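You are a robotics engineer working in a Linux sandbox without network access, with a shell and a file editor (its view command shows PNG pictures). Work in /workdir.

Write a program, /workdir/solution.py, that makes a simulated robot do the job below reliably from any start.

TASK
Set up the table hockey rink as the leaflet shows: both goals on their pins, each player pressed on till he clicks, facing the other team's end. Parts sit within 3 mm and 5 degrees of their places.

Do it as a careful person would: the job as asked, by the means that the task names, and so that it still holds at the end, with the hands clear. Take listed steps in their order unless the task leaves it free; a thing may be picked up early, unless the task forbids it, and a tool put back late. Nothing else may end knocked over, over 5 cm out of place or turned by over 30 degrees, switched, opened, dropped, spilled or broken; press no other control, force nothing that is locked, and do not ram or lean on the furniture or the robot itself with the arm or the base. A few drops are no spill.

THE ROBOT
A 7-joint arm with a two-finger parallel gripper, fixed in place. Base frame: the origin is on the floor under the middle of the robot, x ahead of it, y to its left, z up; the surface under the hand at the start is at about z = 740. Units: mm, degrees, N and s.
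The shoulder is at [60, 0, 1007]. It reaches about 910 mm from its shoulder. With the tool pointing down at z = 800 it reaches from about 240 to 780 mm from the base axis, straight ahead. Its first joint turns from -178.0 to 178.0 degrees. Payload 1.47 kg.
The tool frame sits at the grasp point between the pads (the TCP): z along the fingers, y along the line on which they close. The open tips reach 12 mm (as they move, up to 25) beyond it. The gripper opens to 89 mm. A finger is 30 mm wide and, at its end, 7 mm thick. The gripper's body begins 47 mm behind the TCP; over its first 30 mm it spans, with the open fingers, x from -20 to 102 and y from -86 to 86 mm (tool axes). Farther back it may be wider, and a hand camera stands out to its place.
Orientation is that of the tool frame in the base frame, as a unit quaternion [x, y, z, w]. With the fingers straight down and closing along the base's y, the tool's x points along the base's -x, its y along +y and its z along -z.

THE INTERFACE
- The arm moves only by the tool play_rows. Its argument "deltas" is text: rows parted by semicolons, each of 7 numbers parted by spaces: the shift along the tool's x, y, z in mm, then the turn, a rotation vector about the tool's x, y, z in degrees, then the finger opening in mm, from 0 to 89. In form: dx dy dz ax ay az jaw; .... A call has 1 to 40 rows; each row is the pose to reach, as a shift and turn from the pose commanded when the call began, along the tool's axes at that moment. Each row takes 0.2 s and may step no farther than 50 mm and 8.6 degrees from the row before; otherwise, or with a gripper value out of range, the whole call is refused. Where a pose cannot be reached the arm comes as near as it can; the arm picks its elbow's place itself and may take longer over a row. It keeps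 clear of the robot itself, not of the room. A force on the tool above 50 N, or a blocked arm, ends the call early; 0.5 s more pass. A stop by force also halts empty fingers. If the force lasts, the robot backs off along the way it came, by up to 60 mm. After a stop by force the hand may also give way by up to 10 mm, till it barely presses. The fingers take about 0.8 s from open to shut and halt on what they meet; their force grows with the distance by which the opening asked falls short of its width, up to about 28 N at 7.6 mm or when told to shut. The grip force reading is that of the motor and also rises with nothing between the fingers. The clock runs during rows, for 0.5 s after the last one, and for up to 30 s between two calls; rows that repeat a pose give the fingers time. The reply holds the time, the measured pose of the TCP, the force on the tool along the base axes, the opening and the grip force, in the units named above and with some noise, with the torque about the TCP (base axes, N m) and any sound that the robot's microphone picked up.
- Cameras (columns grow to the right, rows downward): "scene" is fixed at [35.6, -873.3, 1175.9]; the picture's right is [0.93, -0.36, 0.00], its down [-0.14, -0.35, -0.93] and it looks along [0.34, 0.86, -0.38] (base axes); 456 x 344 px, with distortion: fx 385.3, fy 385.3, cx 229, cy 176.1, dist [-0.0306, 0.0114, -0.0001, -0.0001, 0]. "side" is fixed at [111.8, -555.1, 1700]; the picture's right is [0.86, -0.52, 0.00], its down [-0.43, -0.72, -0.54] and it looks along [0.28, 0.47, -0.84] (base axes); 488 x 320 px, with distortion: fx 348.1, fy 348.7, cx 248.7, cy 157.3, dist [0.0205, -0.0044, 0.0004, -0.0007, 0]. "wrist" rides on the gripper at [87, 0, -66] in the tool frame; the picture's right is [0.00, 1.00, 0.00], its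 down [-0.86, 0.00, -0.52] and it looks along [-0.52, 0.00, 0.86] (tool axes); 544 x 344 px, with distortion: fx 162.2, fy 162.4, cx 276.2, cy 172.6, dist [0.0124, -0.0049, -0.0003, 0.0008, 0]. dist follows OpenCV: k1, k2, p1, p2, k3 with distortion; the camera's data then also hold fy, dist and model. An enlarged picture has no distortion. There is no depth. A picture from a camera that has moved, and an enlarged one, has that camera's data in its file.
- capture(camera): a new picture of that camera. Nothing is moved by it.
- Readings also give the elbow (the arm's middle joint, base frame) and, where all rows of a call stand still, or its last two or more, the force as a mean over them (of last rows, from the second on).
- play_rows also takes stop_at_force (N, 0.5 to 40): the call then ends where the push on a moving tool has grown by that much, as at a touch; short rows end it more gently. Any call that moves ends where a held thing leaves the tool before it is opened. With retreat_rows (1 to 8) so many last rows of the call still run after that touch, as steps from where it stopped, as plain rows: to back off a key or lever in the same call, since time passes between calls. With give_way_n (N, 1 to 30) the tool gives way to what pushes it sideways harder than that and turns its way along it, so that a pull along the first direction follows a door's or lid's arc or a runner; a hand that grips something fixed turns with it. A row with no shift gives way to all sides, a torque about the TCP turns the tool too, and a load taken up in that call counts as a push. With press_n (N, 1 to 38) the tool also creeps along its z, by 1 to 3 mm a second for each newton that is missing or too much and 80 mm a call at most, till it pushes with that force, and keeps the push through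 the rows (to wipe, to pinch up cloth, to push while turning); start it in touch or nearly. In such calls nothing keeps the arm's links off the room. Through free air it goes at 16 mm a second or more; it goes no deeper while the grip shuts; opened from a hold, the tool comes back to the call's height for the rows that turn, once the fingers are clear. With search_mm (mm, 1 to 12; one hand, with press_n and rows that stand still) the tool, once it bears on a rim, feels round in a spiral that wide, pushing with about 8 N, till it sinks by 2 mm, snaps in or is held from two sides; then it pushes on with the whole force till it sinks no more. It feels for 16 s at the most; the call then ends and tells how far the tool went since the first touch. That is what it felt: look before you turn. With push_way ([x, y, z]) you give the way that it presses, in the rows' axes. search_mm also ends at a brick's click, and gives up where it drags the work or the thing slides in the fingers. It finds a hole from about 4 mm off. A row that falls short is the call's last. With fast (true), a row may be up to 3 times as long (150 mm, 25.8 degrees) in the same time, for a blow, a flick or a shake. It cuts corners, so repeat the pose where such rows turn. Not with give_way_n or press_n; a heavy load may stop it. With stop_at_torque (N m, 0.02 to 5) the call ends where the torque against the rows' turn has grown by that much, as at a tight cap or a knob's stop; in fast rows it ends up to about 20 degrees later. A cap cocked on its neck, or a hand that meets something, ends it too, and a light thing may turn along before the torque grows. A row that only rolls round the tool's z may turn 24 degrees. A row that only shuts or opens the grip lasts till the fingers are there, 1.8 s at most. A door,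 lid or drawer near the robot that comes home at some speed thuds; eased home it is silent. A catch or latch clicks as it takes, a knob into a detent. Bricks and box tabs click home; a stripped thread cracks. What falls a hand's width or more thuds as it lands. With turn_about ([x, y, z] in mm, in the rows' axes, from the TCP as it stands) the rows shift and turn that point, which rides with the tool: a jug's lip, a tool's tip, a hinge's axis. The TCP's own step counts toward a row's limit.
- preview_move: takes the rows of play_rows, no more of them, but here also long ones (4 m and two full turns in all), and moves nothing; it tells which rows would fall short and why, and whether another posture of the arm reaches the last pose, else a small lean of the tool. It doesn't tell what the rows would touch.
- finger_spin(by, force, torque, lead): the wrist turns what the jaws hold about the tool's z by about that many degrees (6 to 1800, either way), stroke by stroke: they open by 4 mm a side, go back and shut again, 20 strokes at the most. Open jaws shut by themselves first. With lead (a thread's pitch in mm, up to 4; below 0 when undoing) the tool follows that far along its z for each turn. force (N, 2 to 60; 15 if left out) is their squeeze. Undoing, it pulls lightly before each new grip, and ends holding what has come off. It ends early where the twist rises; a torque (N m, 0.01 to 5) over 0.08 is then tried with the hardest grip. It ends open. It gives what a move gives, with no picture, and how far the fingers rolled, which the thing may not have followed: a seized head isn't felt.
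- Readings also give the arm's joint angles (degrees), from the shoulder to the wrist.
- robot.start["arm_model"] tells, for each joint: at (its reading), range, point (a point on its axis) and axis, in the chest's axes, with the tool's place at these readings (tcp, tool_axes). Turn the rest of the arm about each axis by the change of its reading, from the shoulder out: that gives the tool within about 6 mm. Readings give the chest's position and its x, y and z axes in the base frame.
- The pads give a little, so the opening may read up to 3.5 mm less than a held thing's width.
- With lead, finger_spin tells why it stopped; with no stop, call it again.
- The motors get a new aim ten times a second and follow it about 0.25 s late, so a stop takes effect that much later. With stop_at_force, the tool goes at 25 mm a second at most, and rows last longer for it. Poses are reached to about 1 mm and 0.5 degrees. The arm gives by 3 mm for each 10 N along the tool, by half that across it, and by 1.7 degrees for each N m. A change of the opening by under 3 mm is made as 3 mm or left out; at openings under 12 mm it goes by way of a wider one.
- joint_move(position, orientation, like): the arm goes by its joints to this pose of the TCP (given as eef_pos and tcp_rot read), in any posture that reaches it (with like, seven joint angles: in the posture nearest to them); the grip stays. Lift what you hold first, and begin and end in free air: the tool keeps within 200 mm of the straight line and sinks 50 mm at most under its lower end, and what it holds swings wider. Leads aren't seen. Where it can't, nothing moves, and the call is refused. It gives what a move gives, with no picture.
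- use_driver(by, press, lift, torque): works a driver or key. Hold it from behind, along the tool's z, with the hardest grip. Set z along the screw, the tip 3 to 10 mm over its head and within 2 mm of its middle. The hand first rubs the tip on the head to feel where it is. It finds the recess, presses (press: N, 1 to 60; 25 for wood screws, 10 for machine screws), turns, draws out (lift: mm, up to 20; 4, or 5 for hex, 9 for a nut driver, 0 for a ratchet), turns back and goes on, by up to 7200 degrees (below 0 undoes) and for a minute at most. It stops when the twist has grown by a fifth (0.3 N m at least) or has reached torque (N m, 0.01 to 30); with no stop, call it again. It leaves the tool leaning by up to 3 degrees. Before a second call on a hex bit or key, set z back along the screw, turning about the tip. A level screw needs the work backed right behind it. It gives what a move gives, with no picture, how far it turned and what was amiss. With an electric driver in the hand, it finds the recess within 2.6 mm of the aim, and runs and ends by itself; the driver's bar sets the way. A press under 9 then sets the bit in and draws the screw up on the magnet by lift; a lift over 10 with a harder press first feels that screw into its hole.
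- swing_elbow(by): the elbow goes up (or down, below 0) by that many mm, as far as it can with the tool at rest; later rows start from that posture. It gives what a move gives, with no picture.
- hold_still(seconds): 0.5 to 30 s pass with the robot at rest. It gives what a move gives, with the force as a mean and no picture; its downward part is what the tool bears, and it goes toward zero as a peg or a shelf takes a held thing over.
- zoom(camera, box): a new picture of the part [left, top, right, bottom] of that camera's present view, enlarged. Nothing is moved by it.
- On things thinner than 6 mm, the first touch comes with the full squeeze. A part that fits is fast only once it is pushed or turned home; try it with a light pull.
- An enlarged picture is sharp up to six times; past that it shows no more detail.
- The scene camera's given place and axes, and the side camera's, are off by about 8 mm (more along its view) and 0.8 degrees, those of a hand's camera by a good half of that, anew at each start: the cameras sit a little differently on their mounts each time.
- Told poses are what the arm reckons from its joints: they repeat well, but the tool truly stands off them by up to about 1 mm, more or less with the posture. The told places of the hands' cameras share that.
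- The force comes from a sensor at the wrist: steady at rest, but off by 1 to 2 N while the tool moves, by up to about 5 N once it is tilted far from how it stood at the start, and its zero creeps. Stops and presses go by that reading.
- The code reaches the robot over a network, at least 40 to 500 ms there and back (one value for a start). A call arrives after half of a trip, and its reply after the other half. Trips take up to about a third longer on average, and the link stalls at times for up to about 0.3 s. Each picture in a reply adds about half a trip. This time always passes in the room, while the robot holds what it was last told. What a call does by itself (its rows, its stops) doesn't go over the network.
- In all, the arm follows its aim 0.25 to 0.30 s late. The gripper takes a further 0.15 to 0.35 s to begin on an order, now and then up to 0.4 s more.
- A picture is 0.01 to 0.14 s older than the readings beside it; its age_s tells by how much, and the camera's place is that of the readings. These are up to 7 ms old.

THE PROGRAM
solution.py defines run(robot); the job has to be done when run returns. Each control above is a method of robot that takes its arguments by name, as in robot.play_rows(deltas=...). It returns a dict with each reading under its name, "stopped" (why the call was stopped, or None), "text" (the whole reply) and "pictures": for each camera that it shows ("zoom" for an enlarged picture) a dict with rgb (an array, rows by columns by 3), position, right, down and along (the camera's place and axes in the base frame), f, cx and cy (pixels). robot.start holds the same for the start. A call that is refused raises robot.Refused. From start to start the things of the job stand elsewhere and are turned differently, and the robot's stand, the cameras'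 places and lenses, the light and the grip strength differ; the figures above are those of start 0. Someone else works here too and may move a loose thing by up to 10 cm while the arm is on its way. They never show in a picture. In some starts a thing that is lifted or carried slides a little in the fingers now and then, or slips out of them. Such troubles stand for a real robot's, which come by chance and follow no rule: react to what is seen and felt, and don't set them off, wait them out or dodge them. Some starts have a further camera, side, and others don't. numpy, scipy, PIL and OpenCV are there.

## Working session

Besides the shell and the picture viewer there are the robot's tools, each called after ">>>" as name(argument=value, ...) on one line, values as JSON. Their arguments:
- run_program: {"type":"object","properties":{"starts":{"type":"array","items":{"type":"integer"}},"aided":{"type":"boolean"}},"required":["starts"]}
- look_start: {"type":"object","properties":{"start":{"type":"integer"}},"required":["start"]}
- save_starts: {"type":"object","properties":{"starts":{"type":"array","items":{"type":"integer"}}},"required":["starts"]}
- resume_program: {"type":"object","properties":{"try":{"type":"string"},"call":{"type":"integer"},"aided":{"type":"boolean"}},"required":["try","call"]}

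Start 0 reads:
time: 0.0
eef_pos: [383.0, -84.0, 1087.9]
tcp_rot: [0.0, 1.0, -0.002, 0.001]
wrist_force: [0.0, 0.0, 0.0]
moment: [0.0, 0.0, 0.0]
width: 88.9
grip_force: 0.1
joint angles: [-89.9, -51.5, 45.4, 120.8, 34.3, 98.7, 128.4]
elbow: [96.9, 207.1, 1218.0]
chest position: [-0.2, 0.0, 1006.9]
chest axes: [[1.0, 0.0004, 0.0], [-0.0004, 1.0, 0.0], [0.0, 0.0, 1.0]]
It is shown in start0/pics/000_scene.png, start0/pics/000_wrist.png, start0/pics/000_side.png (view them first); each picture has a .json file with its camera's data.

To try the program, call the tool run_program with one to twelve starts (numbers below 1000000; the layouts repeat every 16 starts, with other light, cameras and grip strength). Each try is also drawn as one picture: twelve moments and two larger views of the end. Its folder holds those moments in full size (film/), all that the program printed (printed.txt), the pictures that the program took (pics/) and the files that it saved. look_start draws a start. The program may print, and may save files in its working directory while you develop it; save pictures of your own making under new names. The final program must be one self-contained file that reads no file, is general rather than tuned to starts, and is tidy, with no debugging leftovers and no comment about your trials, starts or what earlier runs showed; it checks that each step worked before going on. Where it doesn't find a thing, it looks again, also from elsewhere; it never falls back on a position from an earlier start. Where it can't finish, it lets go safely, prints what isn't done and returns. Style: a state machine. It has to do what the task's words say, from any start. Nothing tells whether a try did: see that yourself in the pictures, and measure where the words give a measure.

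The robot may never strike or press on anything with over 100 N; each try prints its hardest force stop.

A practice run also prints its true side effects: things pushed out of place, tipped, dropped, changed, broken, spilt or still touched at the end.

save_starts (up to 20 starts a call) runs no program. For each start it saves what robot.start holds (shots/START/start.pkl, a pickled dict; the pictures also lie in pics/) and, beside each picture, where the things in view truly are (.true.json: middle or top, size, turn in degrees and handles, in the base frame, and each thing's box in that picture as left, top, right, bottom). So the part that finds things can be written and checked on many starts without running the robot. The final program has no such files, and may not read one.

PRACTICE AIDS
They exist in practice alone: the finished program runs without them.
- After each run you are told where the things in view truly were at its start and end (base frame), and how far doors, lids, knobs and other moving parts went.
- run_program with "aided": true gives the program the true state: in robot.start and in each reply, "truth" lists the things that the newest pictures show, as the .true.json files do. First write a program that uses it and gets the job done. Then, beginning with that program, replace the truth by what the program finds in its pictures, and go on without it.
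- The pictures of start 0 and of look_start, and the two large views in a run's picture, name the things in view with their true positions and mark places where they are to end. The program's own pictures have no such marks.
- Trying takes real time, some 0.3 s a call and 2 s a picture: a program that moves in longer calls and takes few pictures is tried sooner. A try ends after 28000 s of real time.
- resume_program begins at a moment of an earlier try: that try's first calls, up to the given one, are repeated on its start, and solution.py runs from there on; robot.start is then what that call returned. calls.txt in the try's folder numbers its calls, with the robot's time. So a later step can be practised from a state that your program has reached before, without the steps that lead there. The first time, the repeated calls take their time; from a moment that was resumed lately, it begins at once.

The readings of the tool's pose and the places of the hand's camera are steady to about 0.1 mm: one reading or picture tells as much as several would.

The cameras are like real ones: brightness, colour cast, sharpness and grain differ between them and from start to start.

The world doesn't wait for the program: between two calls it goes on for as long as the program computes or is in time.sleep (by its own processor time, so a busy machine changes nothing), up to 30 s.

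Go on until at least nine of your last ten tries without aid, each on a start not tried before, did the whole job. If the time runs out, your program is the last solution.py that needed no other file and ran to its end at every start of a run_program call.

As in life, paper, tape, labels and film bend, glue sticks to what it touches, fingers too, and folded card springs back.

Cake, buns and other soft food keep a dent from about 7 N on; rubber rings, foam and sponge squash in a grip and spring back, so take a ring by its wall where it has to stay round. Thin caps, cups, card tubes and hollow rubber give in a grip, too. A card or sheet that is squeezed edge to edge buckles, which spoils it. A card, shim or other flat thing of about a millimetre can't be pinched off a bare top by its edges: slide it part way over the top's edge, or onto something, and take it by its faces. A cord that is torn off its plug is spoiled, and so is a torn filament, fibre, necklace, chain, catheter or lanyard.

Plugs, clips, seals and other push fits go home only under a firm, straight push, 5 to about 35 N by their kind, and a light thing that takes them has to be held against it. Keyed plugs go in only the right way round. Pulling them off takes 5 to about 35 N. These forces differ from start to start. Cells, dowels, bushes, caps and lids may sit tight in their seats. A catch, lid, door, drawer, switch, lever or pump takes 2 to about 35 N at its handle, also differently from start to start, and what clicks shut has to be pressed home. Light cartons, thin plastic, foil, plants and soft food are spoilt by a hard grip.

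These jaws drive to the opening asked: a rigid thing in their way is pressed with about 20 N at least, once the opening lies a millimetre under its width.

```bash
cd /workdir; ls -laR . | head -50; cat start0/pics/*.json; nproc; free -g; python3 -c "import cv2, scipy, numpy; print(cv2.__version__, scipy.__version__, numpy.__version__)"; python3 --version; pip list 2>/dev/null
```

```text
.:
total 16
drwxr-xr-x  4 agent agent 4096 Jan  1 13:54 .
drwxr-xr-x 22 root  root  4096 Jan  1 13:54 ..
drwxr-xr-x  2 agent agent 4096 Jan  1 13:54 pics
drwxr-xr-x  3 agent agent 4096 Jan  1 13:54 start0

./pics:
total 8
drwxr-xr-x 2 agent agent 4096 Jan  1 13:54 .
drwxr-xr-x 4 agent agent 4096 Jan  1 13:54 ..

./start0:
total 12
drwxr-xr-x 3 agent agent 4096 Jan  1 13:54 .
drwxr-xr-x 4 agent agent 4096 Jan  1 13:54 ..
drwxr-xr-x 2 agent agent 4096 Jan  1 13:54 pics

./start0/pics:
total 856
drwxr-xr-x 2 agent agent   4096 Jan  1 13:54 .
drwxr-xr-x 3 agent agent   4096 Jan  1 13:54 ..
-rw-r--r-- 1 agent agent    276 Jan  1  1970 000_scene.json
-rw-r--r-- 1 agent agent 300502 Jan  1  1970 000_scene.png
-rw-r--r-- 1 agent agent    275 Jan  1  1970 000_side.json
-rw-r--r-- 1 agent agent 262079 Jan  1  1970 000_side.png
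-rw-r--r-- 1 agent agent    274 Jan  1  1970 000_wrist.json
-rw-r--r-- 1 agent agent 287487 Jan  1  1970 000_wrist.png
{"position": [35.6, -873.3, 1175.9], "right": [0.9319, -0.3628, 0.0], "down": [-0.1363, -0.3501, -0.9267], "along": [0.3362, 0.8636, -0.3757], "f": 385.3, "cx": 229.0, "cy": 176.1, "fy": 385.3, "dist": [-0.0306, 0.0114, -0.0001, -0.0001, 0], "model": "radial", "age_s": 0.043}{"position": [111.8, -555.1, 1700.0], "right": [0.8561, -0.5168, 0.0], "down": [-0.4334, -0.718, -0.5446], "along": [0.2815, 0.4662, -0.8387], "f": 348.1, "cx": 248.7, "cy": 157.3, "fy": 348.7, "dist": [0.0205, -0.0044, 0.0004, -0.0007, 0], "model": "radial", "age_s": 0.074}{"position": [295.7, -83.6, 1154.1], "right": [-0.0003, 1.0, -0.0022], "down": [0.8545, 0.0013, 0.5195], "along": [0.5195, -0.0017, -0.8545], "f": 162.2, "cx": 276.2, "cy": 172.6, "fy": 162.4, "dist": [0.0124, -0.0049, -0.0003, 0.0008, 0], "model": "radial", "age_s": 0.022}2
               total        used        free      shared  buff/cache   available
Mem:               3           0           3           0           0           3
Swap:              0           0           0
4.12.0 1.16.1 2.3.5
Python 3.13.15
```

View /workdir/start0/pics/000_scene.png

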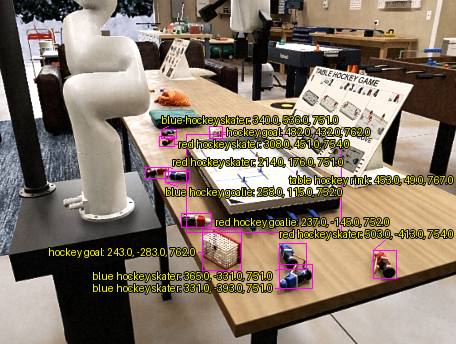

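View /workdir/start0/pics/000_wrist.png

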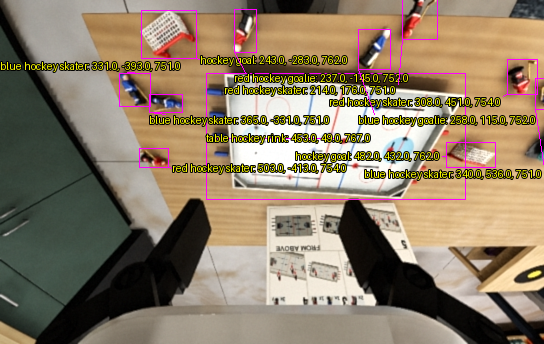

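View /workdir/start0/pics/000_side.png

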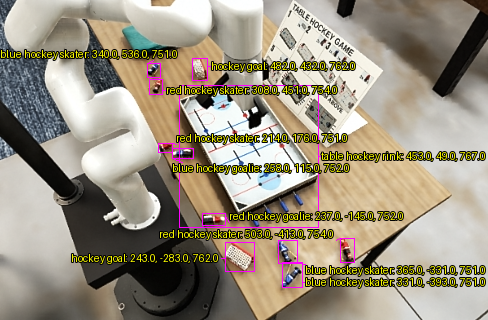

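>>> save_starts(starts=[0,1,2,3,4,5,6,7,8,9,10,11,12,13,14,15])

```text
shots/0: start.pkl, pics/000_scene.true.json, pics/000_wrist.true.json, pics/000_side.true.json
shots/1: start.pkl, pics/000_scene.true.json, pics/000_wrist.true.json, pics/000_side.true.json
shots/2: start.pkl, pics/000_scene.true.json, pics/000_wrist.true.json, pics/000_side.true.json
shots/3: start.pkl, pics/000_scene.true.json, pics/000_wrist.true.json, pics/000_side.true.json
shots/4: start.pkl, pics/000_scene.true.json, pics/000_wrist.true.json, pics/000_side.true.json
shots/5: start.pkl, pics/000_scene.true.json, pics/000_wrist.true.json, pics/000_side.true.json
shots/6: start.pkl, pics/000_scene.true.json, pics/000_wrist.true.json, pics/000_side.true.json
shots/7: start.pkl, pics/000_scene.true.json, pics/000_wrist.true.json, pics/000_side.true.json
shots/8: start.pkl, pics/000_scene.true.json, pics/000_wrist.true.json, pics/000_side.true.json
shots/9: start.pkl, pics/000_scene.true.json, pics/000_wrist.true.json, pics/000_side.true.json
shots/10: start.pkl, pics/000_scene.true.json, pics/000_wrist.true.json, pics/000_side.true.json
shots/11: start.pkl, pics/000_scene.true.json, pics/000_wrist.true.json, pics/000_side.true.json
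shots/12: start.pkl, pics/000_scene.true.json, pics/000_wrist.true.json, pics/000_side.true.json
shots/13: start.pkl, pics/000_scene.true.json, pics/000_wrist.true.json, pics/000_side.true.json
shots/14: start.pkl, pics/000_scene.true.json, pics/000_wrist.true.json, pics/000_side.true.json
shots/15: start.pkl, pics/000_scene.true.json, pics/000_wrist.true.json, pics/000_side.true.json
```

```bash
cd /workdir; ls shots/0/pics; cat shots/0/pics/000_wrist.true.json; echo; python3 -c "
import pickle
d=pickle.load(open('shots/0/start.pkl','rb'))
for k,v in d.items():
    if k=='pictures':
        for c,p in v.items():
            print(c,{a:(b.shape if a=='rgb' else b) for a,b in p.items()})
    else: print(k,v)
"
```

```text
000_scene.json
000_scene.png
000_scene.true.json
000_side.json
000_side.png
000_side.true.json
000_wrist.json
000_wrist.png
000_wrist.true.json
{"time_s": 0.0, "things": [{"name": "table hockey rink", "centre": [453.0, 49.0, 767.0], "size": [580.0, 270.0, 54.0], "yaw": -94.0, "tilt": 0, "foot_top_z": [740.0, 794.0], "box": [206, 73, 465, 199]}, {"name": "hockey goal", "centre": [482.0, 432.0, 762.0], "size": [40.0, 74.0, 44.0], "yaw": -12.0, "tilt": 0, "foot_top_z": [740.0, 784.0], "box": [446, 142, 495, 167]}, {"name": "hockey goal", "centre": [243.0, -283.0, 762.0], "size": [40.0, 74.0, 44.0], "yaw": 25.0, "tilt": 0, "foot_top_z": [740.0, 784.0], "box": [141, 10, 196, 58]}, {"name": "red hockey goalie", "centre": [237.0, -145.0, 752.0], "size": [29.0, 27.0, 63.0], "yaw": 65.0, "tilt": 88, "foot_top_z": [737.0, 767.0], "box": [234, 9, 256, 52]}, {"name": "red hockey skater", "centre": [214.0, 176.0, 751.0], "size": [36.0, 27.0, 63.0], "yaw": 79.0, "tilt": 79, "foot_top_z": [732.0, 770.0], "box": [402, -9, 437, 39]}, {"name": "red hockey skater", "centre":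 [308.0, 451.0, 754.0], "size": [36.0, 27.0, 63.0], "yaw": 137.0, "tilt": 88, "foot_top_z": [735.0, 773.0], "box": [507, 59, 537, 94]}, {"name": "red hockey skater", "centre": [503.0, -413.0, 754.0], "size": [36.0, 27.0, 63.0], "yaw": 160.0, "tilt": 88, "foot_top_z": [735.0, 773.0], "box": [139, 148, 168, 167]}, {"name": "blue hockey goalie", "centre": [258.0, 115.0, 752.0], "size": [29.0, 27.0, 63.0], "yaw": -124.0, "tilt": 88, "foot_top_z": [737.0, 767.0], "box": [358, 29, 390, 69]}, {"name": "blue hockey skater", "centre": [365.0, -331.0, 751.0], "size": [36.0, 27.0, 63.0], "yaw": 169.0, "tilt": 88, "foot_top_z": [734.0, 768.0], "box": [149, 94, 182, 112]}, {"name": "blue hockey skater", "centre": [331.0, -393.0, 751.0], "size": [36.0, 27.0, 63.0], "yaw": -77.0, "tilt": 88, "foot_top_z": [734.0, 768.0], "box": [119, 73, 150, 106]}, {"name": "blue hockey skater", "centre": [340.0, 536.0, 751.0], "size": [36.0, 27.0, 63.0], "yaw": 119.0, "tilt": 88, "foot_top_z": [734.0, 768.0], "box": [535, 78, 563, 109]}]}
stopped None
text time: 0.0
eef_pos: [383.0, -84.0, 1087.9]
tcp_rot: [0.0, 1.0, -0.002, 0.001]
wrist_force: [0.0, 0.0, 0.0]
moment: [0.0, 0.0, 0.0]
width: 88.9
grip_force: 0.1
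joint angles: [-89.9, -51.5, 45.4, 120.8, 34.3, 98.7, 128.4]
elbow: [96.9, 207.1, 1218.0]
chest position: [-0.2, 0.0, 1006.9]
chest axes: [[1.0, 0.0004, 0.0], [-0.0004, 1.0, 0.0], [0.0, 0.0, 1.0]]
time 0.0
eef_pos [383.0, -84.0, 1087.9]
tcp_rot [0.0, 1.0, -0.002, 0.001]
wrist_force [0.0, 0.0, 0.0]
moment [0.0, 0.0, 0.0]
width 88.9
grip_force 0.1
joint angles [-89.9, -51.5, 45.4, 120.8, 34.3, 98.7, 128.4]
elbow [96.9, 207.1, 1218.0]
chest position [-0.2, 0.0, 1006.9]
chest axes [[1.0, 0.0004, 0.0], [-0.0004, 1.0, 0.0], [0.0, 0.0, 1.0]]
scene {'position': array([  35.6, -873.3, 1175.9]), 'right': array([ 0.9319, -0.3628,  0.    ]), 'down': array([-0.1363, -0.3501, -0.9267]), 'along': array([ 0.3362,  0.8636, -0.3757]), 'f': 385.3, 'cx': 229.0, 'cy': 176.1, 'fy': 385.3, 'dist': array([-0.0306,  0.0114, -0.0001, -0.0001,  0.    ]), 'model': 'radial', 'age_s': 0.043, 'rgb': (344, 456, 3)}
wrist {'position': array([ 295.7,  -83.6, 1154.1]), 'right': array([-3.0e-04,  1.0e+00, -2.2e-03]), 'down': array([0.8545, 0.0013, 0.5195]), 'along': array([ 0.5195, -0.0017, -0.8545]), 'f': 162.2, 'cx': 276.2, 'cy': 172.6, 'fy': 162.4, 'dist': array([ 0.0124, -0.0049, -0.0003,  0.0008,  0.    ]), 'model': 'radial', 'age_s': 0.022, 'rgb': (344, 544, 3)}
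side {'position': array([ 111.8, -555.1, 1700. ]), 'right': array([ 0.8561, -0.5168,  0.    ]), 'down': array([-0.4334, -0.718 , -0.5446]), 'along': array([ 0.2815,  0.4662, -0.8387]), 'f': 348.1, 'cx': 248.7, 'cy': 157.3, 'fy': 348.7, 'dist': array([ 0.0205, -0.0044,  0.0004, -0.0007,  0.    ]), 'model': 'radial', 'age_s': 0.074, 'rgb': (320, 488, 3)}
arm_model {'at': [-89.88, -51.51, 45.37, 120.75, 34.32, 98.68, 128.38], 'range': [[-175.0, 175.0], [-116.0, 118.0], [-175.0, 175.0], [-3.0, 181.0], [-175.0, 175.0], [-95.0, 178.0], [-175.0, 175.0]], 'point': [[60.0, 0.0, 0.0], [60.0, 0.0, 0.0], [59.5, 229.3, 182.3], [96.9, 206.5, 211.2], [335.1, -24.0, 327.3], [335.1, -24.0, 327.3], [382.5, -83.9, 230.6]], 'axis': [[0.0, 0.0, 1.0], [1.0, 0.002, 0.0], [-0.0016, 0.7828, 0.6223], [0.7016, 0.4443, -0.557], [0.6132, -0.7747, 0.1544], [0.7841, 0.6206, 0.0], [0.0022, -0.0028, -1.0]], 'slides': [False, False, False, False, False, False, False], 'tcp': [382.8, -84.3, 80.8], 'tool_axes': [[-1.0, 0.0003, -0.0022], [0.0003, 1.0, -0.0028], [0.0022, -0.0028, -1.0]]}
```

```bash
cd /workdir; mkdir -p v; python3 -c "
import cv2,numpy as np
for k in range(0,16,4):
    rows=[]
    for s in range(k,k+4):
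        ims=[cv2.imread(f'shots/{s}/pics/000_{c}.png') for c in ('wrist','scene','side')]
        print(s,[None if i is None else i.shape for i in ims])
        H=400
        r=np.zeros((H,1700,3),np.uint8);x=0
        for i in ims:
            if i is None: continue
            r[:i.shape[0],x:x+i.shape[1]]=i[:H];x+=i.shape[1]
        rows.append(r[:350])
    cv2.imwrite(f'v/ov{k}.png',np.vstack(rows)[:,:1500])
"
```

```text
0 [(344, 544, 3), (344, 456, 3), (320, 488, 3)]
1 [(344, 544, 3), (344, 456, 3), (320, 488, 3)]
2 [(344, 544, 3), (344, 456, 3), (320, 488, 3)]
3 [(344, 544, 3), (344, 456, 3), (320, 488, 3)]
4 [(344, 544, 3), (344, 456, 3), (320, 488, 3)]
5 [(344, 544, 3), (344, 456, 3), (320, 488, 3)]
6 [(344, 544, 3), (344, 456, 3), (320, 488, 3)]
7 [(344, 544, 3), (344, 456, 3), (320, 488, 3)]
8 [(344, 544, 3), (344, 456, 3), (320, 488, 3)]
9 [(344, 544, 3), (344, 456, 3), (320, 488, 3)]
10 [(344, 544, 3), (344, 456, 3), (320, 488, 3)]
11 [(344, 544, 3), (344, 456, 3), (320, 488, 3)]
12 [(344, 544, 3), (344, 456, 3), (320, 488, 3)]
13 [(344, 544, 3), (344, 456, 3), (320, 488, 3)]
14 [(344, 544, 3), (344, 456, 3), (320, 488, 3)]
15 [(344, 544, 3), (344, 456, 3), (320, 488, 3)]
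```

View /workdir/v/ov0.png

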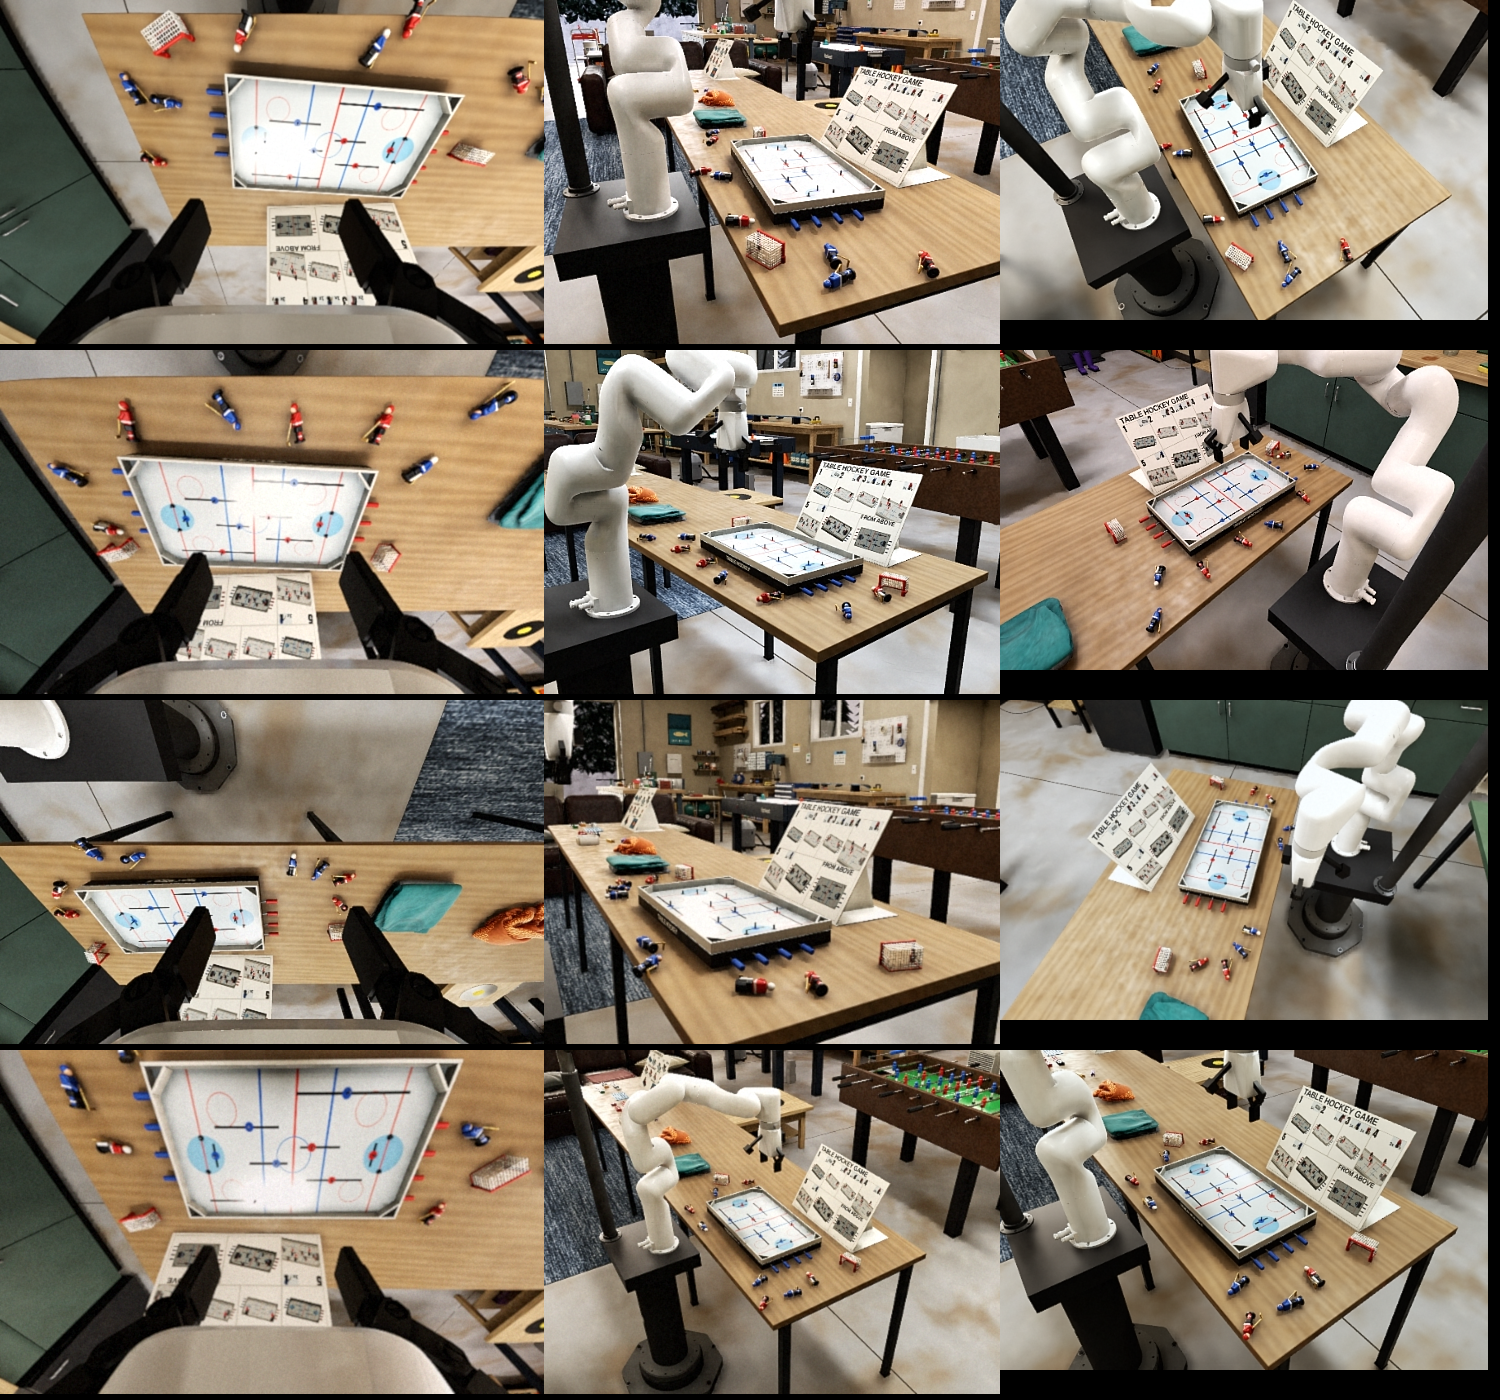

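View /workdir/v/ov4.png

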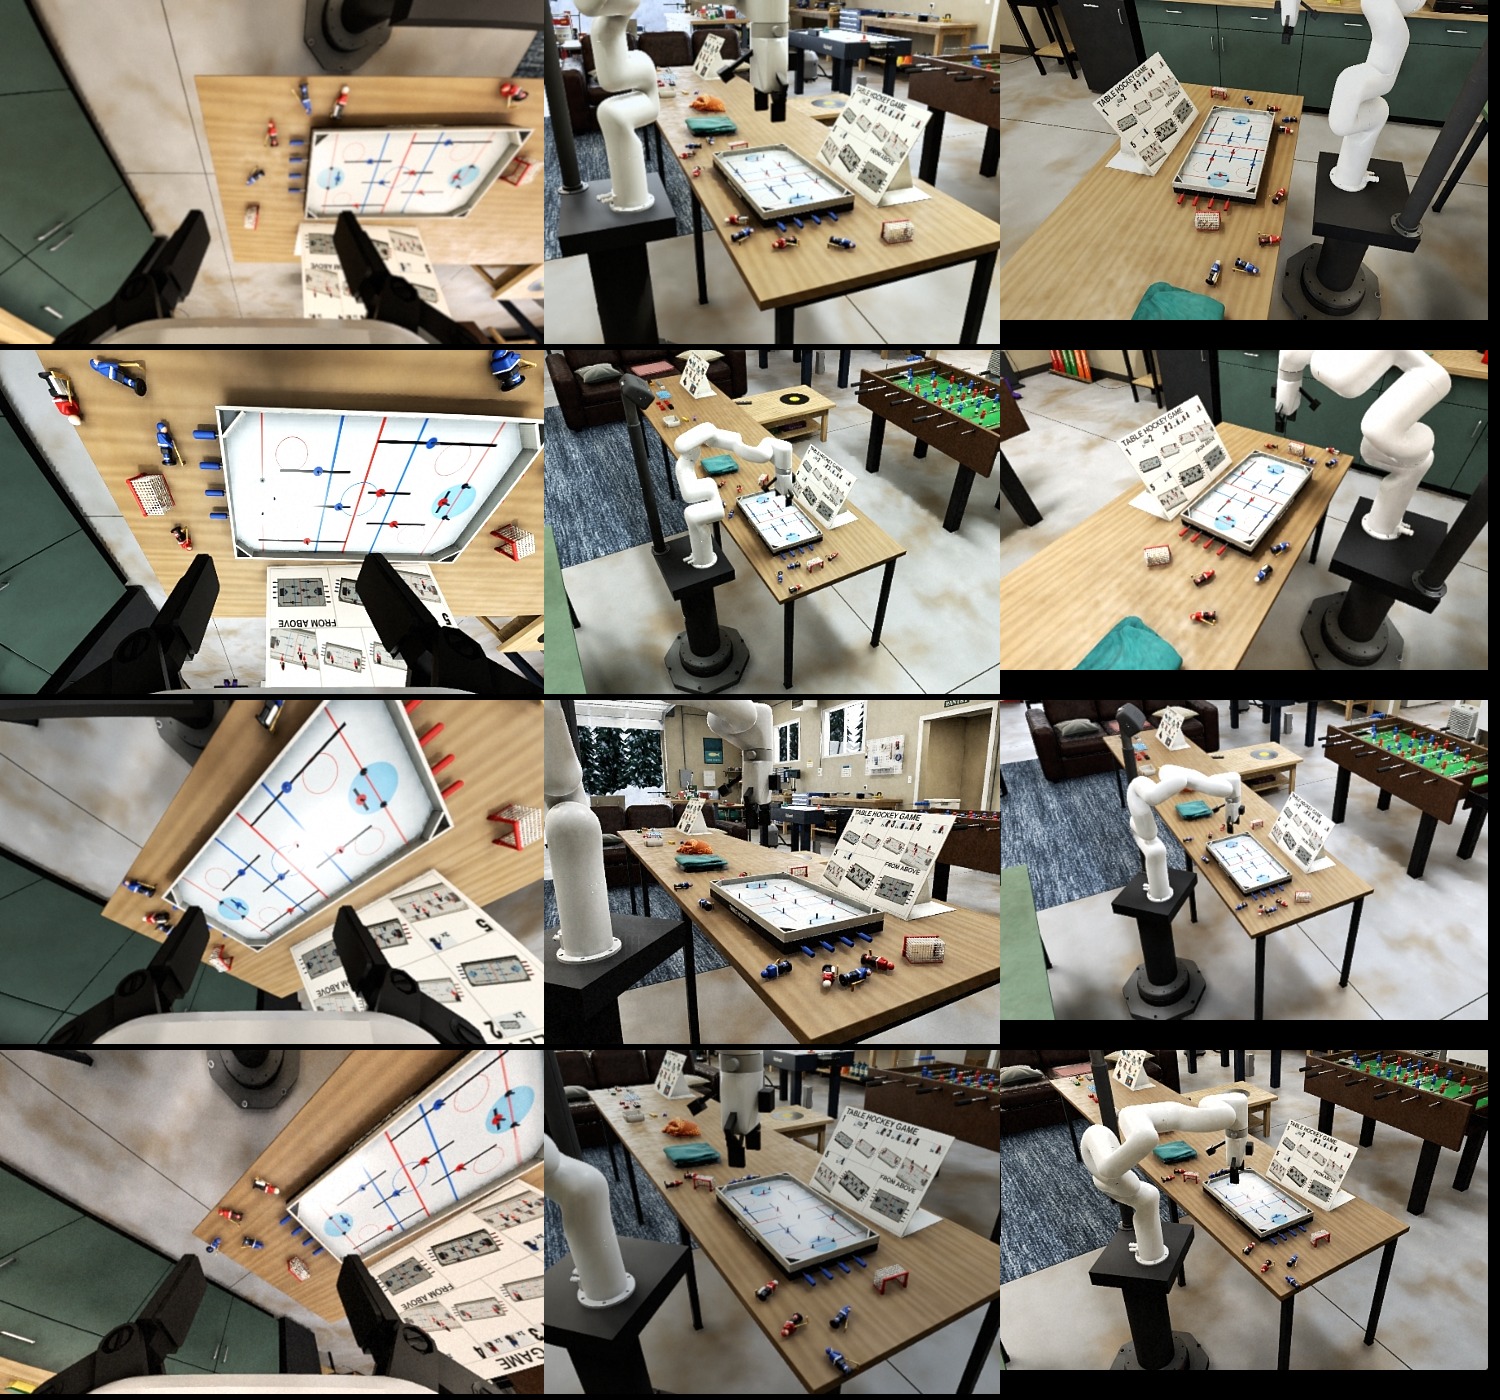

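```bash
cd /workdir; python3 -c "
import json,pickle
for s in range(16):
    d=pickle.load(open(f'shots/{s}/start.pkl','rb'))
    print('==',s,d['eef_pos'],d['tcp_rot'],d['chest position'],d['joint angles'], d['pictures']['wrist']['f'])
    T={}
    for c in ('wrist','scene','side'):
        for t in json.load(open(f'shots/{s}/pics/000_{c}.true.json'))['things']:
            T[(t['name'],tuple(t['centre']))]=t
    for k in sorted(T):
        t=T[k]
        print('  ',t['name'].replace('hockey ',''),[int(x) for x in t['centre']],int(t['yaw']),t['tilt'],{a:b for a,b in t.items() if a not in ('name','centre','yaw','tilt','box','size','foot_top_z')} or '', t['size'] if 'rink' in t['name'] else '')
"
```

```text
== 0 [383.0, -84.0, 1087.9] [0.0, 1.0, -0.002, 0.001] [-0.2, 0.0, 1006.9] [-89.9, -51.5, 45.4, 120.8, 34.3, 98.7, 128.4] 162.2
   blue goalie [258, 115, 752] -124 88  
   blue skater [331, -393, 751] -77 88  
   blue skater [340, 536, 751] 119 88  
   blue skater [365, -331, 751] 169 88  
   goal [243, -283, 762] 25 0  
   goal [482, 432, 762] -12 0  
   red goalie [237, -145, 752] 65 88  
   red skater [214, 176, 751] 79 79  
   red skater [308, 451, 754] 137 88  
   red skater [503, -413, 754] 160 88  
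   table rink [453, 49, 767] -94 0  [580.0, 270.0, 54.0]
== 1 [458.6, 64.0, 1039.2] [0.0, 1.0, 0.001, 0.0] [0.3, 0.0, 1007.2] [91.5, -42.6, -60.6, 117.7, -36.1, 87.1, -139.0] 162.2
   blue goalie [458, 373, 752] -140 88  
   blue skater [344, 447, 751] 31 88  
   blue skater [360, -26, 751] 122 88  
   blue skater [461, -377, 751] -41 88  
   goal [667, -360, 762] -163 0  
   goal [702, 375, 762] 85 0  
   red goalie [604, -362, 752] 167 88  
   red skater [371, -212, 754] -100 88  
   red skater [376, 98, 754] -75 88  
   red skater [377, 258, 754] -101 88  
   table rink [572, 12, 767] -93 0  [580.0, 270.0, 54.0]
== 2 [236.3, 445.6, 1070.9] [0.0, 1.0, 0.0, 0.0] [-0.1, 0.1, 1007.1] [66.7, 0.0, 1.7, 99.9, 0.0, 80.1, -111.6] 162.2
   blue goalie [354, 491, 752] -96 88  
   blue skater [318, -29, 751] 122 83  
   blue skater [340, 81, 751] -164 88  
   blue skater [373, 557, 751] 59 88  
   goal [610, 663, 762] 7 0  
   goal [726, -225, 762] 73 0  
   red goalie [443, -188, 752] 53 88  
   red skater [395, 635, 754] -152 88  
   red skater [496, 637, 754] -44 88  
   red skater [527, -221, 754] 169 88  
   table rink [536, 161, 767] -88 0  [580.0, 270.0, 54.0]
== 3 [479.2, -144.4, 1046.4] [-0.001, 1.0, 0.0, 0.0] [-0.1, 0.1, 1007.0] [-56.7, -8.7, 35.0, 111.5, 5.1, 75.7, 156.6] 162.2
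   blue goalie [242, 13, 752] -4 88  
   blue skater [267, -400, 751] -77 88  
   blue skater [334, -513, 751] -103 88  
   blue skater [405, 246, 751] -26 88  
   goal [486, 331, 762] 41 0  
   goal [602, -501, 762] -166 0  
   leaflet [754, -237, 873] -91 0  
   red goalie [432, -489, 752] 177 88  
   red skater [228, -515, 754] -47 88  
   red skater [256, 168, 754] 11 88  
   red skater [587, 246, 754] -107 88  
   table rink [446, -114, 767] -90 0  [580.0, 270.0, 54.0]
== 4 [344.3, -374.2, 1079.8] [0.0, 1.0, 0.0, 0.001] [-0.0, -0.2, 1007.0] [-51.8, -1.8, -1.0, 100.5, 0.0, 81.3, 127.2] 162.2
   blue goalie [405, 441, 752] -6 88  
   blue skater [303, -311, 751] 108 88  
   blue skater [330, 416, 751] -105 88  
   blue skater [504, -437, 751] 39 88  
   goal [473, 294, 762] -79 0  
   goal [655, -447, 762] 81 0  
   red goalie [306, -228, 752] -96 88  
   red skater [285, 310, 754] -70 88  
   red skater [287, 139, 754] -20 88  
   red skater [379, -386, 754] -82 88  
   table rink [490, -44, 767] -89 0  [580.0, 270.0, 54.0]
== 5 [459.6, -55.0, 996.9] [-0.002, 1.0, -0.002, -0.001] [0.1, 0.2, 1007.0] [-95.6, -51.7, 64.5, 122.6, 45.0, 87.1, 133.8] 162.2
   blue goalie [317, 378, 752] 166 88  
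   blue skater [307, 265, 751] -36 88  
   blue skater [315, -282, 751] -25 88  
   blue skater [410, -241, 751] -97 88  
   goal [495, -296, 762] -89 0  
   goal [615, 478, 762] -49 0  
   leaflet [795, 125, 873] -89 0  
   red goalie [349, -377, 752] 96 88  
   red skater [384, 572, 754] 125 88  
   red skater [459, 465, 754] -21 88  
   red skater [608, -271, 754] 108 88  
   table rink [503, 94, 767] -92 0  [580.0, 270.0, 54.0]
== 6 [332.7, 326.9, 990.8] [0.0, 1.0, 0.0, 0.0] [0.0, 0.0, 1007.1] [49.1, -9.2, 1.0, 123.0, 0.2, 66.2, -130.0] 162.2
   blue goalie [162, 332, 752] -128 88  
   blue skater [-2, 490, 751] 131 88  
   blue skater [466, 19, 751] -34 88  
   blue skater [621, 33, 751] 134 88  
   goal [329, 771, 762] -48 0  
   goal [737, 164, 762] 109 0  
   leaflet [639, 595, 873] -47 0  
   red goalie [570, 17, 752] 6 88  
   red skater [90, 586, 754] -165 88  
   red skater [143, 682, 754] 6 88  
   red skater [654, 104, 754] 66 88  
   table rink [392, 357, 767] -45 0  [580.0, 270.0, 54.0]
== 7 [376.6, 108.3, 1066.0] [-0.001, 1.0, -0.001, 0.001] [-0.1, -0.1, 1007.0] [69.3, -37.5, -36.2, 126.2, -21.2, 85.9, -139.3] 162.2
   blue goalie [194, 675, 752] -70 88  
   blue skater [151, 631, 751] -48 88  
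   blue skater [602, 42, 751] 157 88  
   blue skater [606, -68, 751] -131 83  
   goal [54, 572, 762] -96 0  
   goal [692, 183, 762] -52 0  
   red goalie [424, 88, 752] 162 88  
   red skater [-61, 561, 754] 134 88  
   red skater [-23, 644, 754] 96 88  
   red skater [505, -12, 754] -17 88  
   table rink [397, 401, 767] -47 0  [580.0, 270.0, 54.0]
== 8 [460.2, 47.7, 1000.4] [0.001, 1.0, -0.001, 0.0] [0.1, 0.2, 1007.0] [89.9, -44.9, -63.8, 123.0, -39.7, 82.9, -139.3] 162.2
   blue goalie [73, 483, 752] 42 88  
   blue skater [81, 585, 751] 96 88  
   blue skater [588, -82, 751] 64 88  
   blue skater [786, 13, 751] -160 88  
   goal [336, 682, 762] 105 0  
   goal [852, 105, 762] 130 0  
   red goalie [704, 286, 752] -2 88  
   red skater [178, 285, 754] -64 88  
   red skater [192, 656, 754] -85 88  
   red skater [655, -33, 754] 154 88  
   table rink [449, 295, 767] -42 0  [580.0, 270.0, 54.0]
== 9 [423.4, 117.8, 1048.3] [0.0, 1.0, 0.0, -0.001] [0.0, 0.1, 1007.1] [90.0, -38.7, -53.6, 120.6, -30.3, 85.6, -134.0] 162.2
   blue goalie [548, 577, 752] -8 88  
   blue skater [354, 46, 751] 149 88  
   blue skater [379, 462, 751] 104 88  
   blue skater [417, -220, 751] -132 88  
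   goal [704, -195, 762] 22 0  
   goal [726, 534, 762] -107 0  
   red goalie [364, -68, 752] 87 88  
   red skater [374, 347, 754] -79 88  
   red skater [383, 272, 754] 18 88  
   red skater [495, -200, 754] 122 88  
   table rink [579, 162, 767] 89 0  [580.0, 270.0, 54.0]
== 10 [380.2, 62.4, 1092.2] [-0.001, 1.0, 0.001, 0.001] [-0.1, 0.0, 1007.2] [82.9, -50.1, -43.3, 121.2, -32.1, 98.3, -133.6] 162.2
   blue goalie [55, 543, 752] -110 88  
   blue skater [231, 606, 751] 128 88  
   blue skater [411, 55, 751] 66 88  
   blue skater [757, 133, 751] 142 88  
   goal [169, 704, 762] 132 0  
   goal [814, 252, 762] 102 0  
   red goalie [663, 9, 752] 75 88  
   red skater [153, 532, 754] 40 88  
   red skater [373, 773, 754] -26 88  
   red skater [576, -49, 754] 44 88  
   table rink [438, 315, 767] -43 0  [580.0, 270.0, 54.0]
== 11 [394.8, -241.8, 1065.4] [0.0, 1.0, 0.0, 0.0] [0.0, -0.2, 1006.9] [-39.8, -12.9, 3.5, 114.4, 0.8, 78.5, 143.4] 162.2
   blue goalie [299, 218, 752] 62 88  
   blue skater [317, -359, 751] -16 88  
   blue skater [473, -445, 751] 75 88  
   blue skater [569, 425, 751] 130 88  
   goal [595, -440, 762] 19 0  
   goal [776, 236, 762] 152 0  
   red goalie [373, -520, 752] 118 88  
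   red skater [298, -255, 754] -102 88  
   red skater [337, 295, 754] -90 88  
   red skater [665, 306, 754] 167 88  
   table rink [509, -72, 767] -90 0  [580.0, 270.0, 54.0]
== 12 [482.3, 34.8, 1096.5] [-0.001, 1.0, 0.0, 0.0] [-0.1, 0.1, 1007.1] [-90.4, -46.1, 61.9, 103.7, 40.2, 99.5, 149.9] 162.2
   blue goalie [275, 361, 752] -71 88  
   blue skater [249, -387, 751] 68 88  
   blue skater [258, -190, 751] 66 88  
   blue skater [275, 536, 751] 78 88  
   goal [422, -381, 762] -21 0  
   goal [455, 468, 762] 46 0  
   leaflet [756, 106, 873] -96 0  
   red goalie [500, -378, 752] 78 88  
   red skater [314, -395, 754] 155 88  
   red skater [361, 372, 754] 117 88  
   red skater [452, 359, 754] 92 88  
   table rink [470, 22, 767] -91 0  [580.0, 270.0, 54.0]
== 13 [449.1, 195.4, 1096.2] [0.0, 1.0, 0.0, 0.0] [0.2, -0.0, 1007.1] [47.2, -8.7, -18.7, 104.6, -2.8, 83.6, -151.0] 162.2
   blue goalie [564, 504, 752] 58 88  
   blue skater [457, -386, 751] -86 88  
   blue skater [458, -317, 751] -120 88  
   blue skater [809, 224, 751] -91 88  
   goal [467, 397, 762] -54 0  
   goal [555, -341, 762] -124 0  
   red goalie [346, -208, 752] 151 88  
   red skater [322, 344, 754] -1 88  
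   red skater [351, 480, 754] 96 88  
   red skater [380, -427, 751] 167 84  
   table rink [530, 25, 767] -90 0  [580.0, 270.0, 54.0]
== 14 [456.5, 80.5, 1066.4] [0.001, 1.0, 0.001, 0.001] [0.1, -0.1, 1007.0] [92.2, -39.2, -58.6, 113.7, -32.7, 89.2, -139.1] 162.2
   blue goalie [-5, 633, 752] -153 88  
   blue skater [80, 499, 751] 19 88  
   blue skater [419, 140, 751] 101 88  
   blue skater [615, 47, 751] -31 88  
   goal [87, 652, 762] 6 0  
   goal [785, 227, 762] -175 0  
   red goalie [342, 226, 752] 14 88  
   red skater [183, 694, 754] 55 88  
   red skater [277, 301, 754] -79 88  
   red skater [693, 135, 754] -57 88  
   table rink [459, 408, 767] -42 0  [580.0, 270.0, 54.0]
== 15 [449.5, -288.1, 1018.0] [-0.001, 1.0, 0.0, 0.0] [-0.0, -0.0, 1007.1] [-33.5, 1.3, -3.0, 107.0, 0.1, 71.7, 143.3] 162.2
   blue goalie [549, 321, 752] 172 88  
   blue skater [312, -41, 751] 162 88  
   blue skater [314, 476, 751] 74 88  
   blue skater [408, -359, 751] -105 88  
   goal [295, -361, 762] -162 0  
   goal [348, 334, 762] -43 0  
   red goalie [339, -470, 752] 154 88  
   red skater [454, 321, 754] -81 88  
   red skater [586, 453, 754] -17 88  
   red skater [593, -379, 754] 22 88  
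   table rink [491, -20, 767] -90 0  [580.0, 270.0, 54.0]
```

```bash
cd /workdir; mkdir -p dev; cat > dev/base.py <<'EOF'
import numpy as np, cv2, pickle
from scipy.spatial.transform import Rotation as Rot

def unit(v):
    v=np.asarray(v,float); return v/np.linalg.norm(v)
def frame(z,y):
    z=unit(z); y=np.asarray(y,float); y=unit(y-z*(y@z)); return np.column_stack([np.cross(y,z),y,z])
class Arm:
    def __init__(s,robot):
        s.r=robot; s.last=robot.start
        s.p=np.array(robot.start['eef_pos'],float); s.R=Rot.from_quat(robot.start['tcp_rot']).as_matrix(); s.jaw=89
    def meas(s):
        return np.array(s.last['eef_pos'],float),Rot.from_quat(s.last['tcp_rot']).as_matrix()
    def rows(s,p,R,jaw,step=40,astep=8):
        d=s.R.T@(np.asarray(p,float)-s.p); w=Rot.from_matrix(s.R.T@R).as_rotvec(degrees=True)
        n=max(1,int(np.ceil(max(np.linalg.norm(d)/step,np.linalg.norm(w)/astep))))
        return [np.r_[d*k/n,w*k/n,jaw] for k in range(1,n+1)]
    def go(s,p,R=None,jaw=None,step=40,hold=0,**kw):
        R=s.R if R is None else R
        jaw=s.jaw if jaw is None else jaw
        rows=s.rows(p,R,jaw,step); rows+= [rows[-1]]*hold
        s.last=s.r.play_rows(deltas=';'.join(' '.join('%.3f'%x for x in r) for r in rows),**kw)
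        s.jaw=jaw
        if s.last['stopped']: s.p,s.R=s.meas()
        else: s.p,s.R=np.array(p,float),R
        return s.last
    def jm(s,p,R,like=None):
        kw={} if like is None else dict(like=list(like))
        s.last=s.r.joint_move(position=[float(x) for x in p],orientation=[float(x) for x in Rot.from_matrix(R).as_quat()],**kw)
        s.p,s.R=np.array(p,float),R
        return s.last
def proj(c,P):
    d=np.asarray(P,float)-c['position']
    z=d@c['along']
    return np.stack([c['cx']+c['f']*(d@c['right'])/z, c['cy']+c['f']*(d@c['down'])/z],-1)
def zoom_at(robot,cam,c,P,times):
    H,W=c['rgb'].shape[:2]
    u,v=proj(c,P); w,h=W/times,H/times
    l=min(max(u-w/2,0),W-w); t=min(max(v-h/2,0),H-h)
    r=robot.zoom(camera=cam,box=[float(l),float(t),float(l+w),float(t+h)])
    return r['pictures']['zoom']
EOF
cat dev/base.py > solution.py; cat >> solution.py <<'EOF'
def run(robot):
    a=Arm(robot)
    print(robot.start['truth'])
    # look at leaflet
    R=frame([np.sin(np.radians(30)),0,-np.cos(np.radians(30))],[0,1,0])
    r=a.go([560,80,960],R,hold=2)
    print(r['text']); print(r['pictures'].keys())
    r=robot.capture(camera='wrist'); print(r['text'])
    c=r['pictures']['wrist']
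    for box in ([140,40,410,210],[0,0,544,344],[180,60,280,160],[200,100,290,157]):
        z=robot.zoom(camera='wrist',box=box); print(z['text']); p=z['pictures']['zoom']; print({k:(v.shape if k=='rgb' else v) for k,v in p.items()})
    c=robot.start['pictures']['scene']
    zoom_at(robot,'scene',c,[720,60,873],3)
EOF
```

```text
(no output)
```

>>> run_program(starts=[0], aided=true)

```text
start 0: the program ran to its end; ended at 3 s after 7 calls; force stops 0; side effects: none; picture: runs/002_start0/film.png
truly, at the start (base frame, mm): table hockey rink middle [453.0, 49.0, 767.0], turned -94.0 degrees; hockey goal middle [482.0, 432.0, 762.0], turned -12.0 degrees; hockey goal middle [243.0, -283.0, 762.0], turned 25.0 degrees; red hockey goalie middle [237.0, -145.0, 752.0], turned 65.0 degrees; red hockey skater middle [214.0, 176.0, 751.0], turned 79.0 degrees; red hockey skater middle [308.0, 451.0, 754.0], turned 137.0 degrees; red hockey skater middle [503.0, -413.0, 754.0], turned 160.0 degrees; blue hockey goalie middle [258.0, 115.0, 752.0], turned -124.0 degrees; blue hockey skater middle [365.0, -331.0, 751.0], turned 169.0 degrees; blue hockey skater middle [331.0, -393.0, 751.0], turned -77.0 degrees; blue hockey skater middle [340.0, 536.0, 751.0], turned 119.0 degrees
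truly, at the end (base frame, mm): table hockey rink middle [453.0, 49.0, 767.0], turned -94.0 degrees; hockey goal middle [482.0, 432.0, 762.0], turned -12.0 degrees; hockey goal middle [243.0, -283.0, 762.0], turned 25.0 degrees; red hockey goalie middle [237.0, -145.0, 752.0], turned 65.0 degrees; red hockey skater middle [214.0, 176.0, 751.0], turned 79.0 degrees; red hockey skater middle [308.0, 451.0, 754.0], turned 137.0 degrees; red hockey skater middle [503.0, -413.0, 754.0], turned 160.0 degrees; blue hockey goalie middle [258.0, 115.0, 752.0], turned -124.0 degrees; blue hockey skater middle [365.0, -331.0, 751.0], turned 169.0 degrees; blue hockey skater middle [331.0, -393.0, 751.0], turned -77.0 degrees; blue hockey skater middle [340.0, 536.0, 751.0], turned 119.0 degrees; leaflet middle [769.0, 104.0, 873.0], turned -88.0 degrees
451.0, 754.0], 'size': [36.0, 27.0, 63.0], 'yaw': 137.0, 'tilt': 88, 'foot_top_z': [735.0, 773.0]}, {'name': 'red hockey skater', 'centre': [503.0, -413.0, 754.0], 'size': [36.0, 27.0, 63.0], 'yaw': 160.0, 'tilt': 88, 'foot_top_z': [735.0, 773.0]}, {'name': 'blue hockey goalie', 'centre': [258.0, 115.0, 752.0], 'size': [29.0, 27.0, 63.0], 'yaw': -124.0, 'tilt': 88, 'foot_top_z': [737.0, 767.0]}, {'name': 'blue hockey skater', 'centre': [365.0, -331.0, 751.0], 'size': [36.0, 27.0, 63.0], 'yaw': 169.0, 'tilt': 88, 'foot_top_z': [734.0, 768.0]}, {'name': 'blue hockey skater', 'centre': [331.0, -393.0, 751.0], 'size': [36.0, 27.0, 63.0], 'yaw': -77.0, 'tilt': 88, 'foot_top_z': [734.0, 768.0]}, {'name': 'blue hockey skater', 'centre': [340.0, 536.0, 751.0], 'size': [36.0, 27.0, 63.0], 'yaw': 119.0, 'tilt': 88, 'foot_top_z': [734.0, 768.0]}]
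time: 2.4
eef_pos: [559.8, 79.8, 959.9]
tcp_rot: [0.0, 0.966, 0.001, 0.26]
wrist_force: [0.0, -0.2, -0.3]
mean force: [0.61, 0.01, -0.51]
moment: [0.03, -0.04, 0.02]
width: 88.9
grip_force: 0.1
joint angles: [-80.4, -68.1, 73.7, 132.6, 82.2, 62.6, 139.5]
elbow: [64.9, 270.9, 1130.0]
joints allow a turn about the tool's z of: [30.0, -360.0]
chest position: [-0.2, 0.0, 1006.9]
chest axes: [[1.0, 0.0, 0.0], [0.0, 1.0, 0.0], [0.0, 0.0, 1.0]]
dict_keys([])
taken
2.03 times; it has an f, cx and cy of its own
{'position': array([451.4,  80.2, 973.6]), 'right': array([1.0e-04, 1.0e+00, 3.1e-03]), 'down': array([ 0.4807, -0.0028,  0.8769]), 'along': array([ 0.8769,  0.0014, -0.4807]), 'f': 328.8, 'cx': 274.8, 'cy': 268.1, 'age_s': 0.021, 'rgb': (346, 544, 3)}
0.96 times; it has an f, cx and cy of its own
{'position': array([451.4,  80.2, 973.6]), 'right': array([1.0e-04, 1.0e+00, 3.1e-03]), 'down': array([ 0.4807, -0.0028,  0.8769]), 'along': array([ 0.8769,  0.0014, -0.4807]), 'f': 156.1, 'cx': 278.9, 'cy': 172.9, 'age_s': 0.038, 'rgb': (346, 544, 3)}
3.48 times; it has an f, cx and cy of its own
{'position': array([451.4,  80.2, 973.6]), 'right': array([0.    , 1.    , 0.0031]), 'down': array([ 0.4808, -0.0028,  0.8768]), 'along': array([ 0.8768,  0.0015, -0.4808]), 'f': 564.3, 'cx': 432.3, 'cy': 389.2, 'age_s': 0.022, 'rgb': (346, 544, 3)}
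6.05 times; it has an f, cx and cy of its own
{'position': array([451.4,  80.2, 973.6]), 'right': array([0.    , 1.    , 0.0032]), 'down': array([ 0.4808, -0.0028,  0.8768]), 'along': array([ 0.8768,  0.0016, -0.4808]), 'f': 980.7, 'cx': 460.2, 'cy': 438.5, 'age_s': 0.049, 'rgb': (346, 544, 3)}
```

```bash
cd /workdir; ls -R runs/002_start0; cat runs/002_start0/calls.txt
```

```text
runs/002_start0:
calls.txt
film
film.png
pics
printed.txt
solution.py

runs/002_start0/film:
00_0s.png
01_0s.png
02_0s.png
03_0s.png
04_0s.png
05_0s.png
06_3s.png
07_3s.png
08_3s.png
09_3s.png
10_3s.png
11_3s.png

runs/002_start0/pics:
000_scene.json
000_scene.png
000_side.json
000_side.png
000_wrist.json
000_wrist.png
002_wrist.json
002_wrist.png
003_zoom.json
003_zoom.png
004_zoom.json
004_zoom.png
005_zoom.json
005_zoom.png
006_zoom.json
006_zoom.png
007_zoom.json
007_zoom.png
1 2.4 s play_rows
2 2.5 s capture
3 2.6 s zoom
4 2.8 s zoom
5 2.9 s zoom
6 3.1 s zoom
7 3.2 s zoom
```

```bash
cd /workdir; cat > dev/mont.py <<'EOF'
import sys,cv2,numpy as np
def mont(files,out,cols=2,scale=1.0,label=True):
    ims=[]
    for f in files:
        i=cv2.imread(f) if isinstance(f,str) else f
        if scale!=1: i=cv2.resize(i,None,fx=scale,fy=scale,interpolation=cv2.INTER_CUBIC if scale>1 else cv2.INTER_AREA)
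        if label and isinstance(f,str): cv2.putText(i,f.split('/')[-1][:-4],(3,14),0,0.45,(0,255,255),1)
        ims.append(i)
    H=max(i.shape[0] for i in ims);W=max(i.shape[1] for i in ims)
    rows=(len(ims)+cols-1)//cols
    o=np.zeros((rows*H,cols*W,3),np.uint8)
    for k,i in enumerate(ims): o[k//cols*H:k//cols*H+i.shape[0],k%cols*W:k%cols*W+i.shape[1]]=i
    cv2.imwrite(out,o)
if __name__=='__main__':
    mont(sys.argv[4:],sys.argv[1],int(sys.argv[2]),float(sys.argv[3]))
EOF
python3 dev/mont.py v/a.png 2 1.3 runs/002_start0/pics/00{2_wrist,3_zoom,5_zoom,7_zoom}.png
```

```text
(no output)
```

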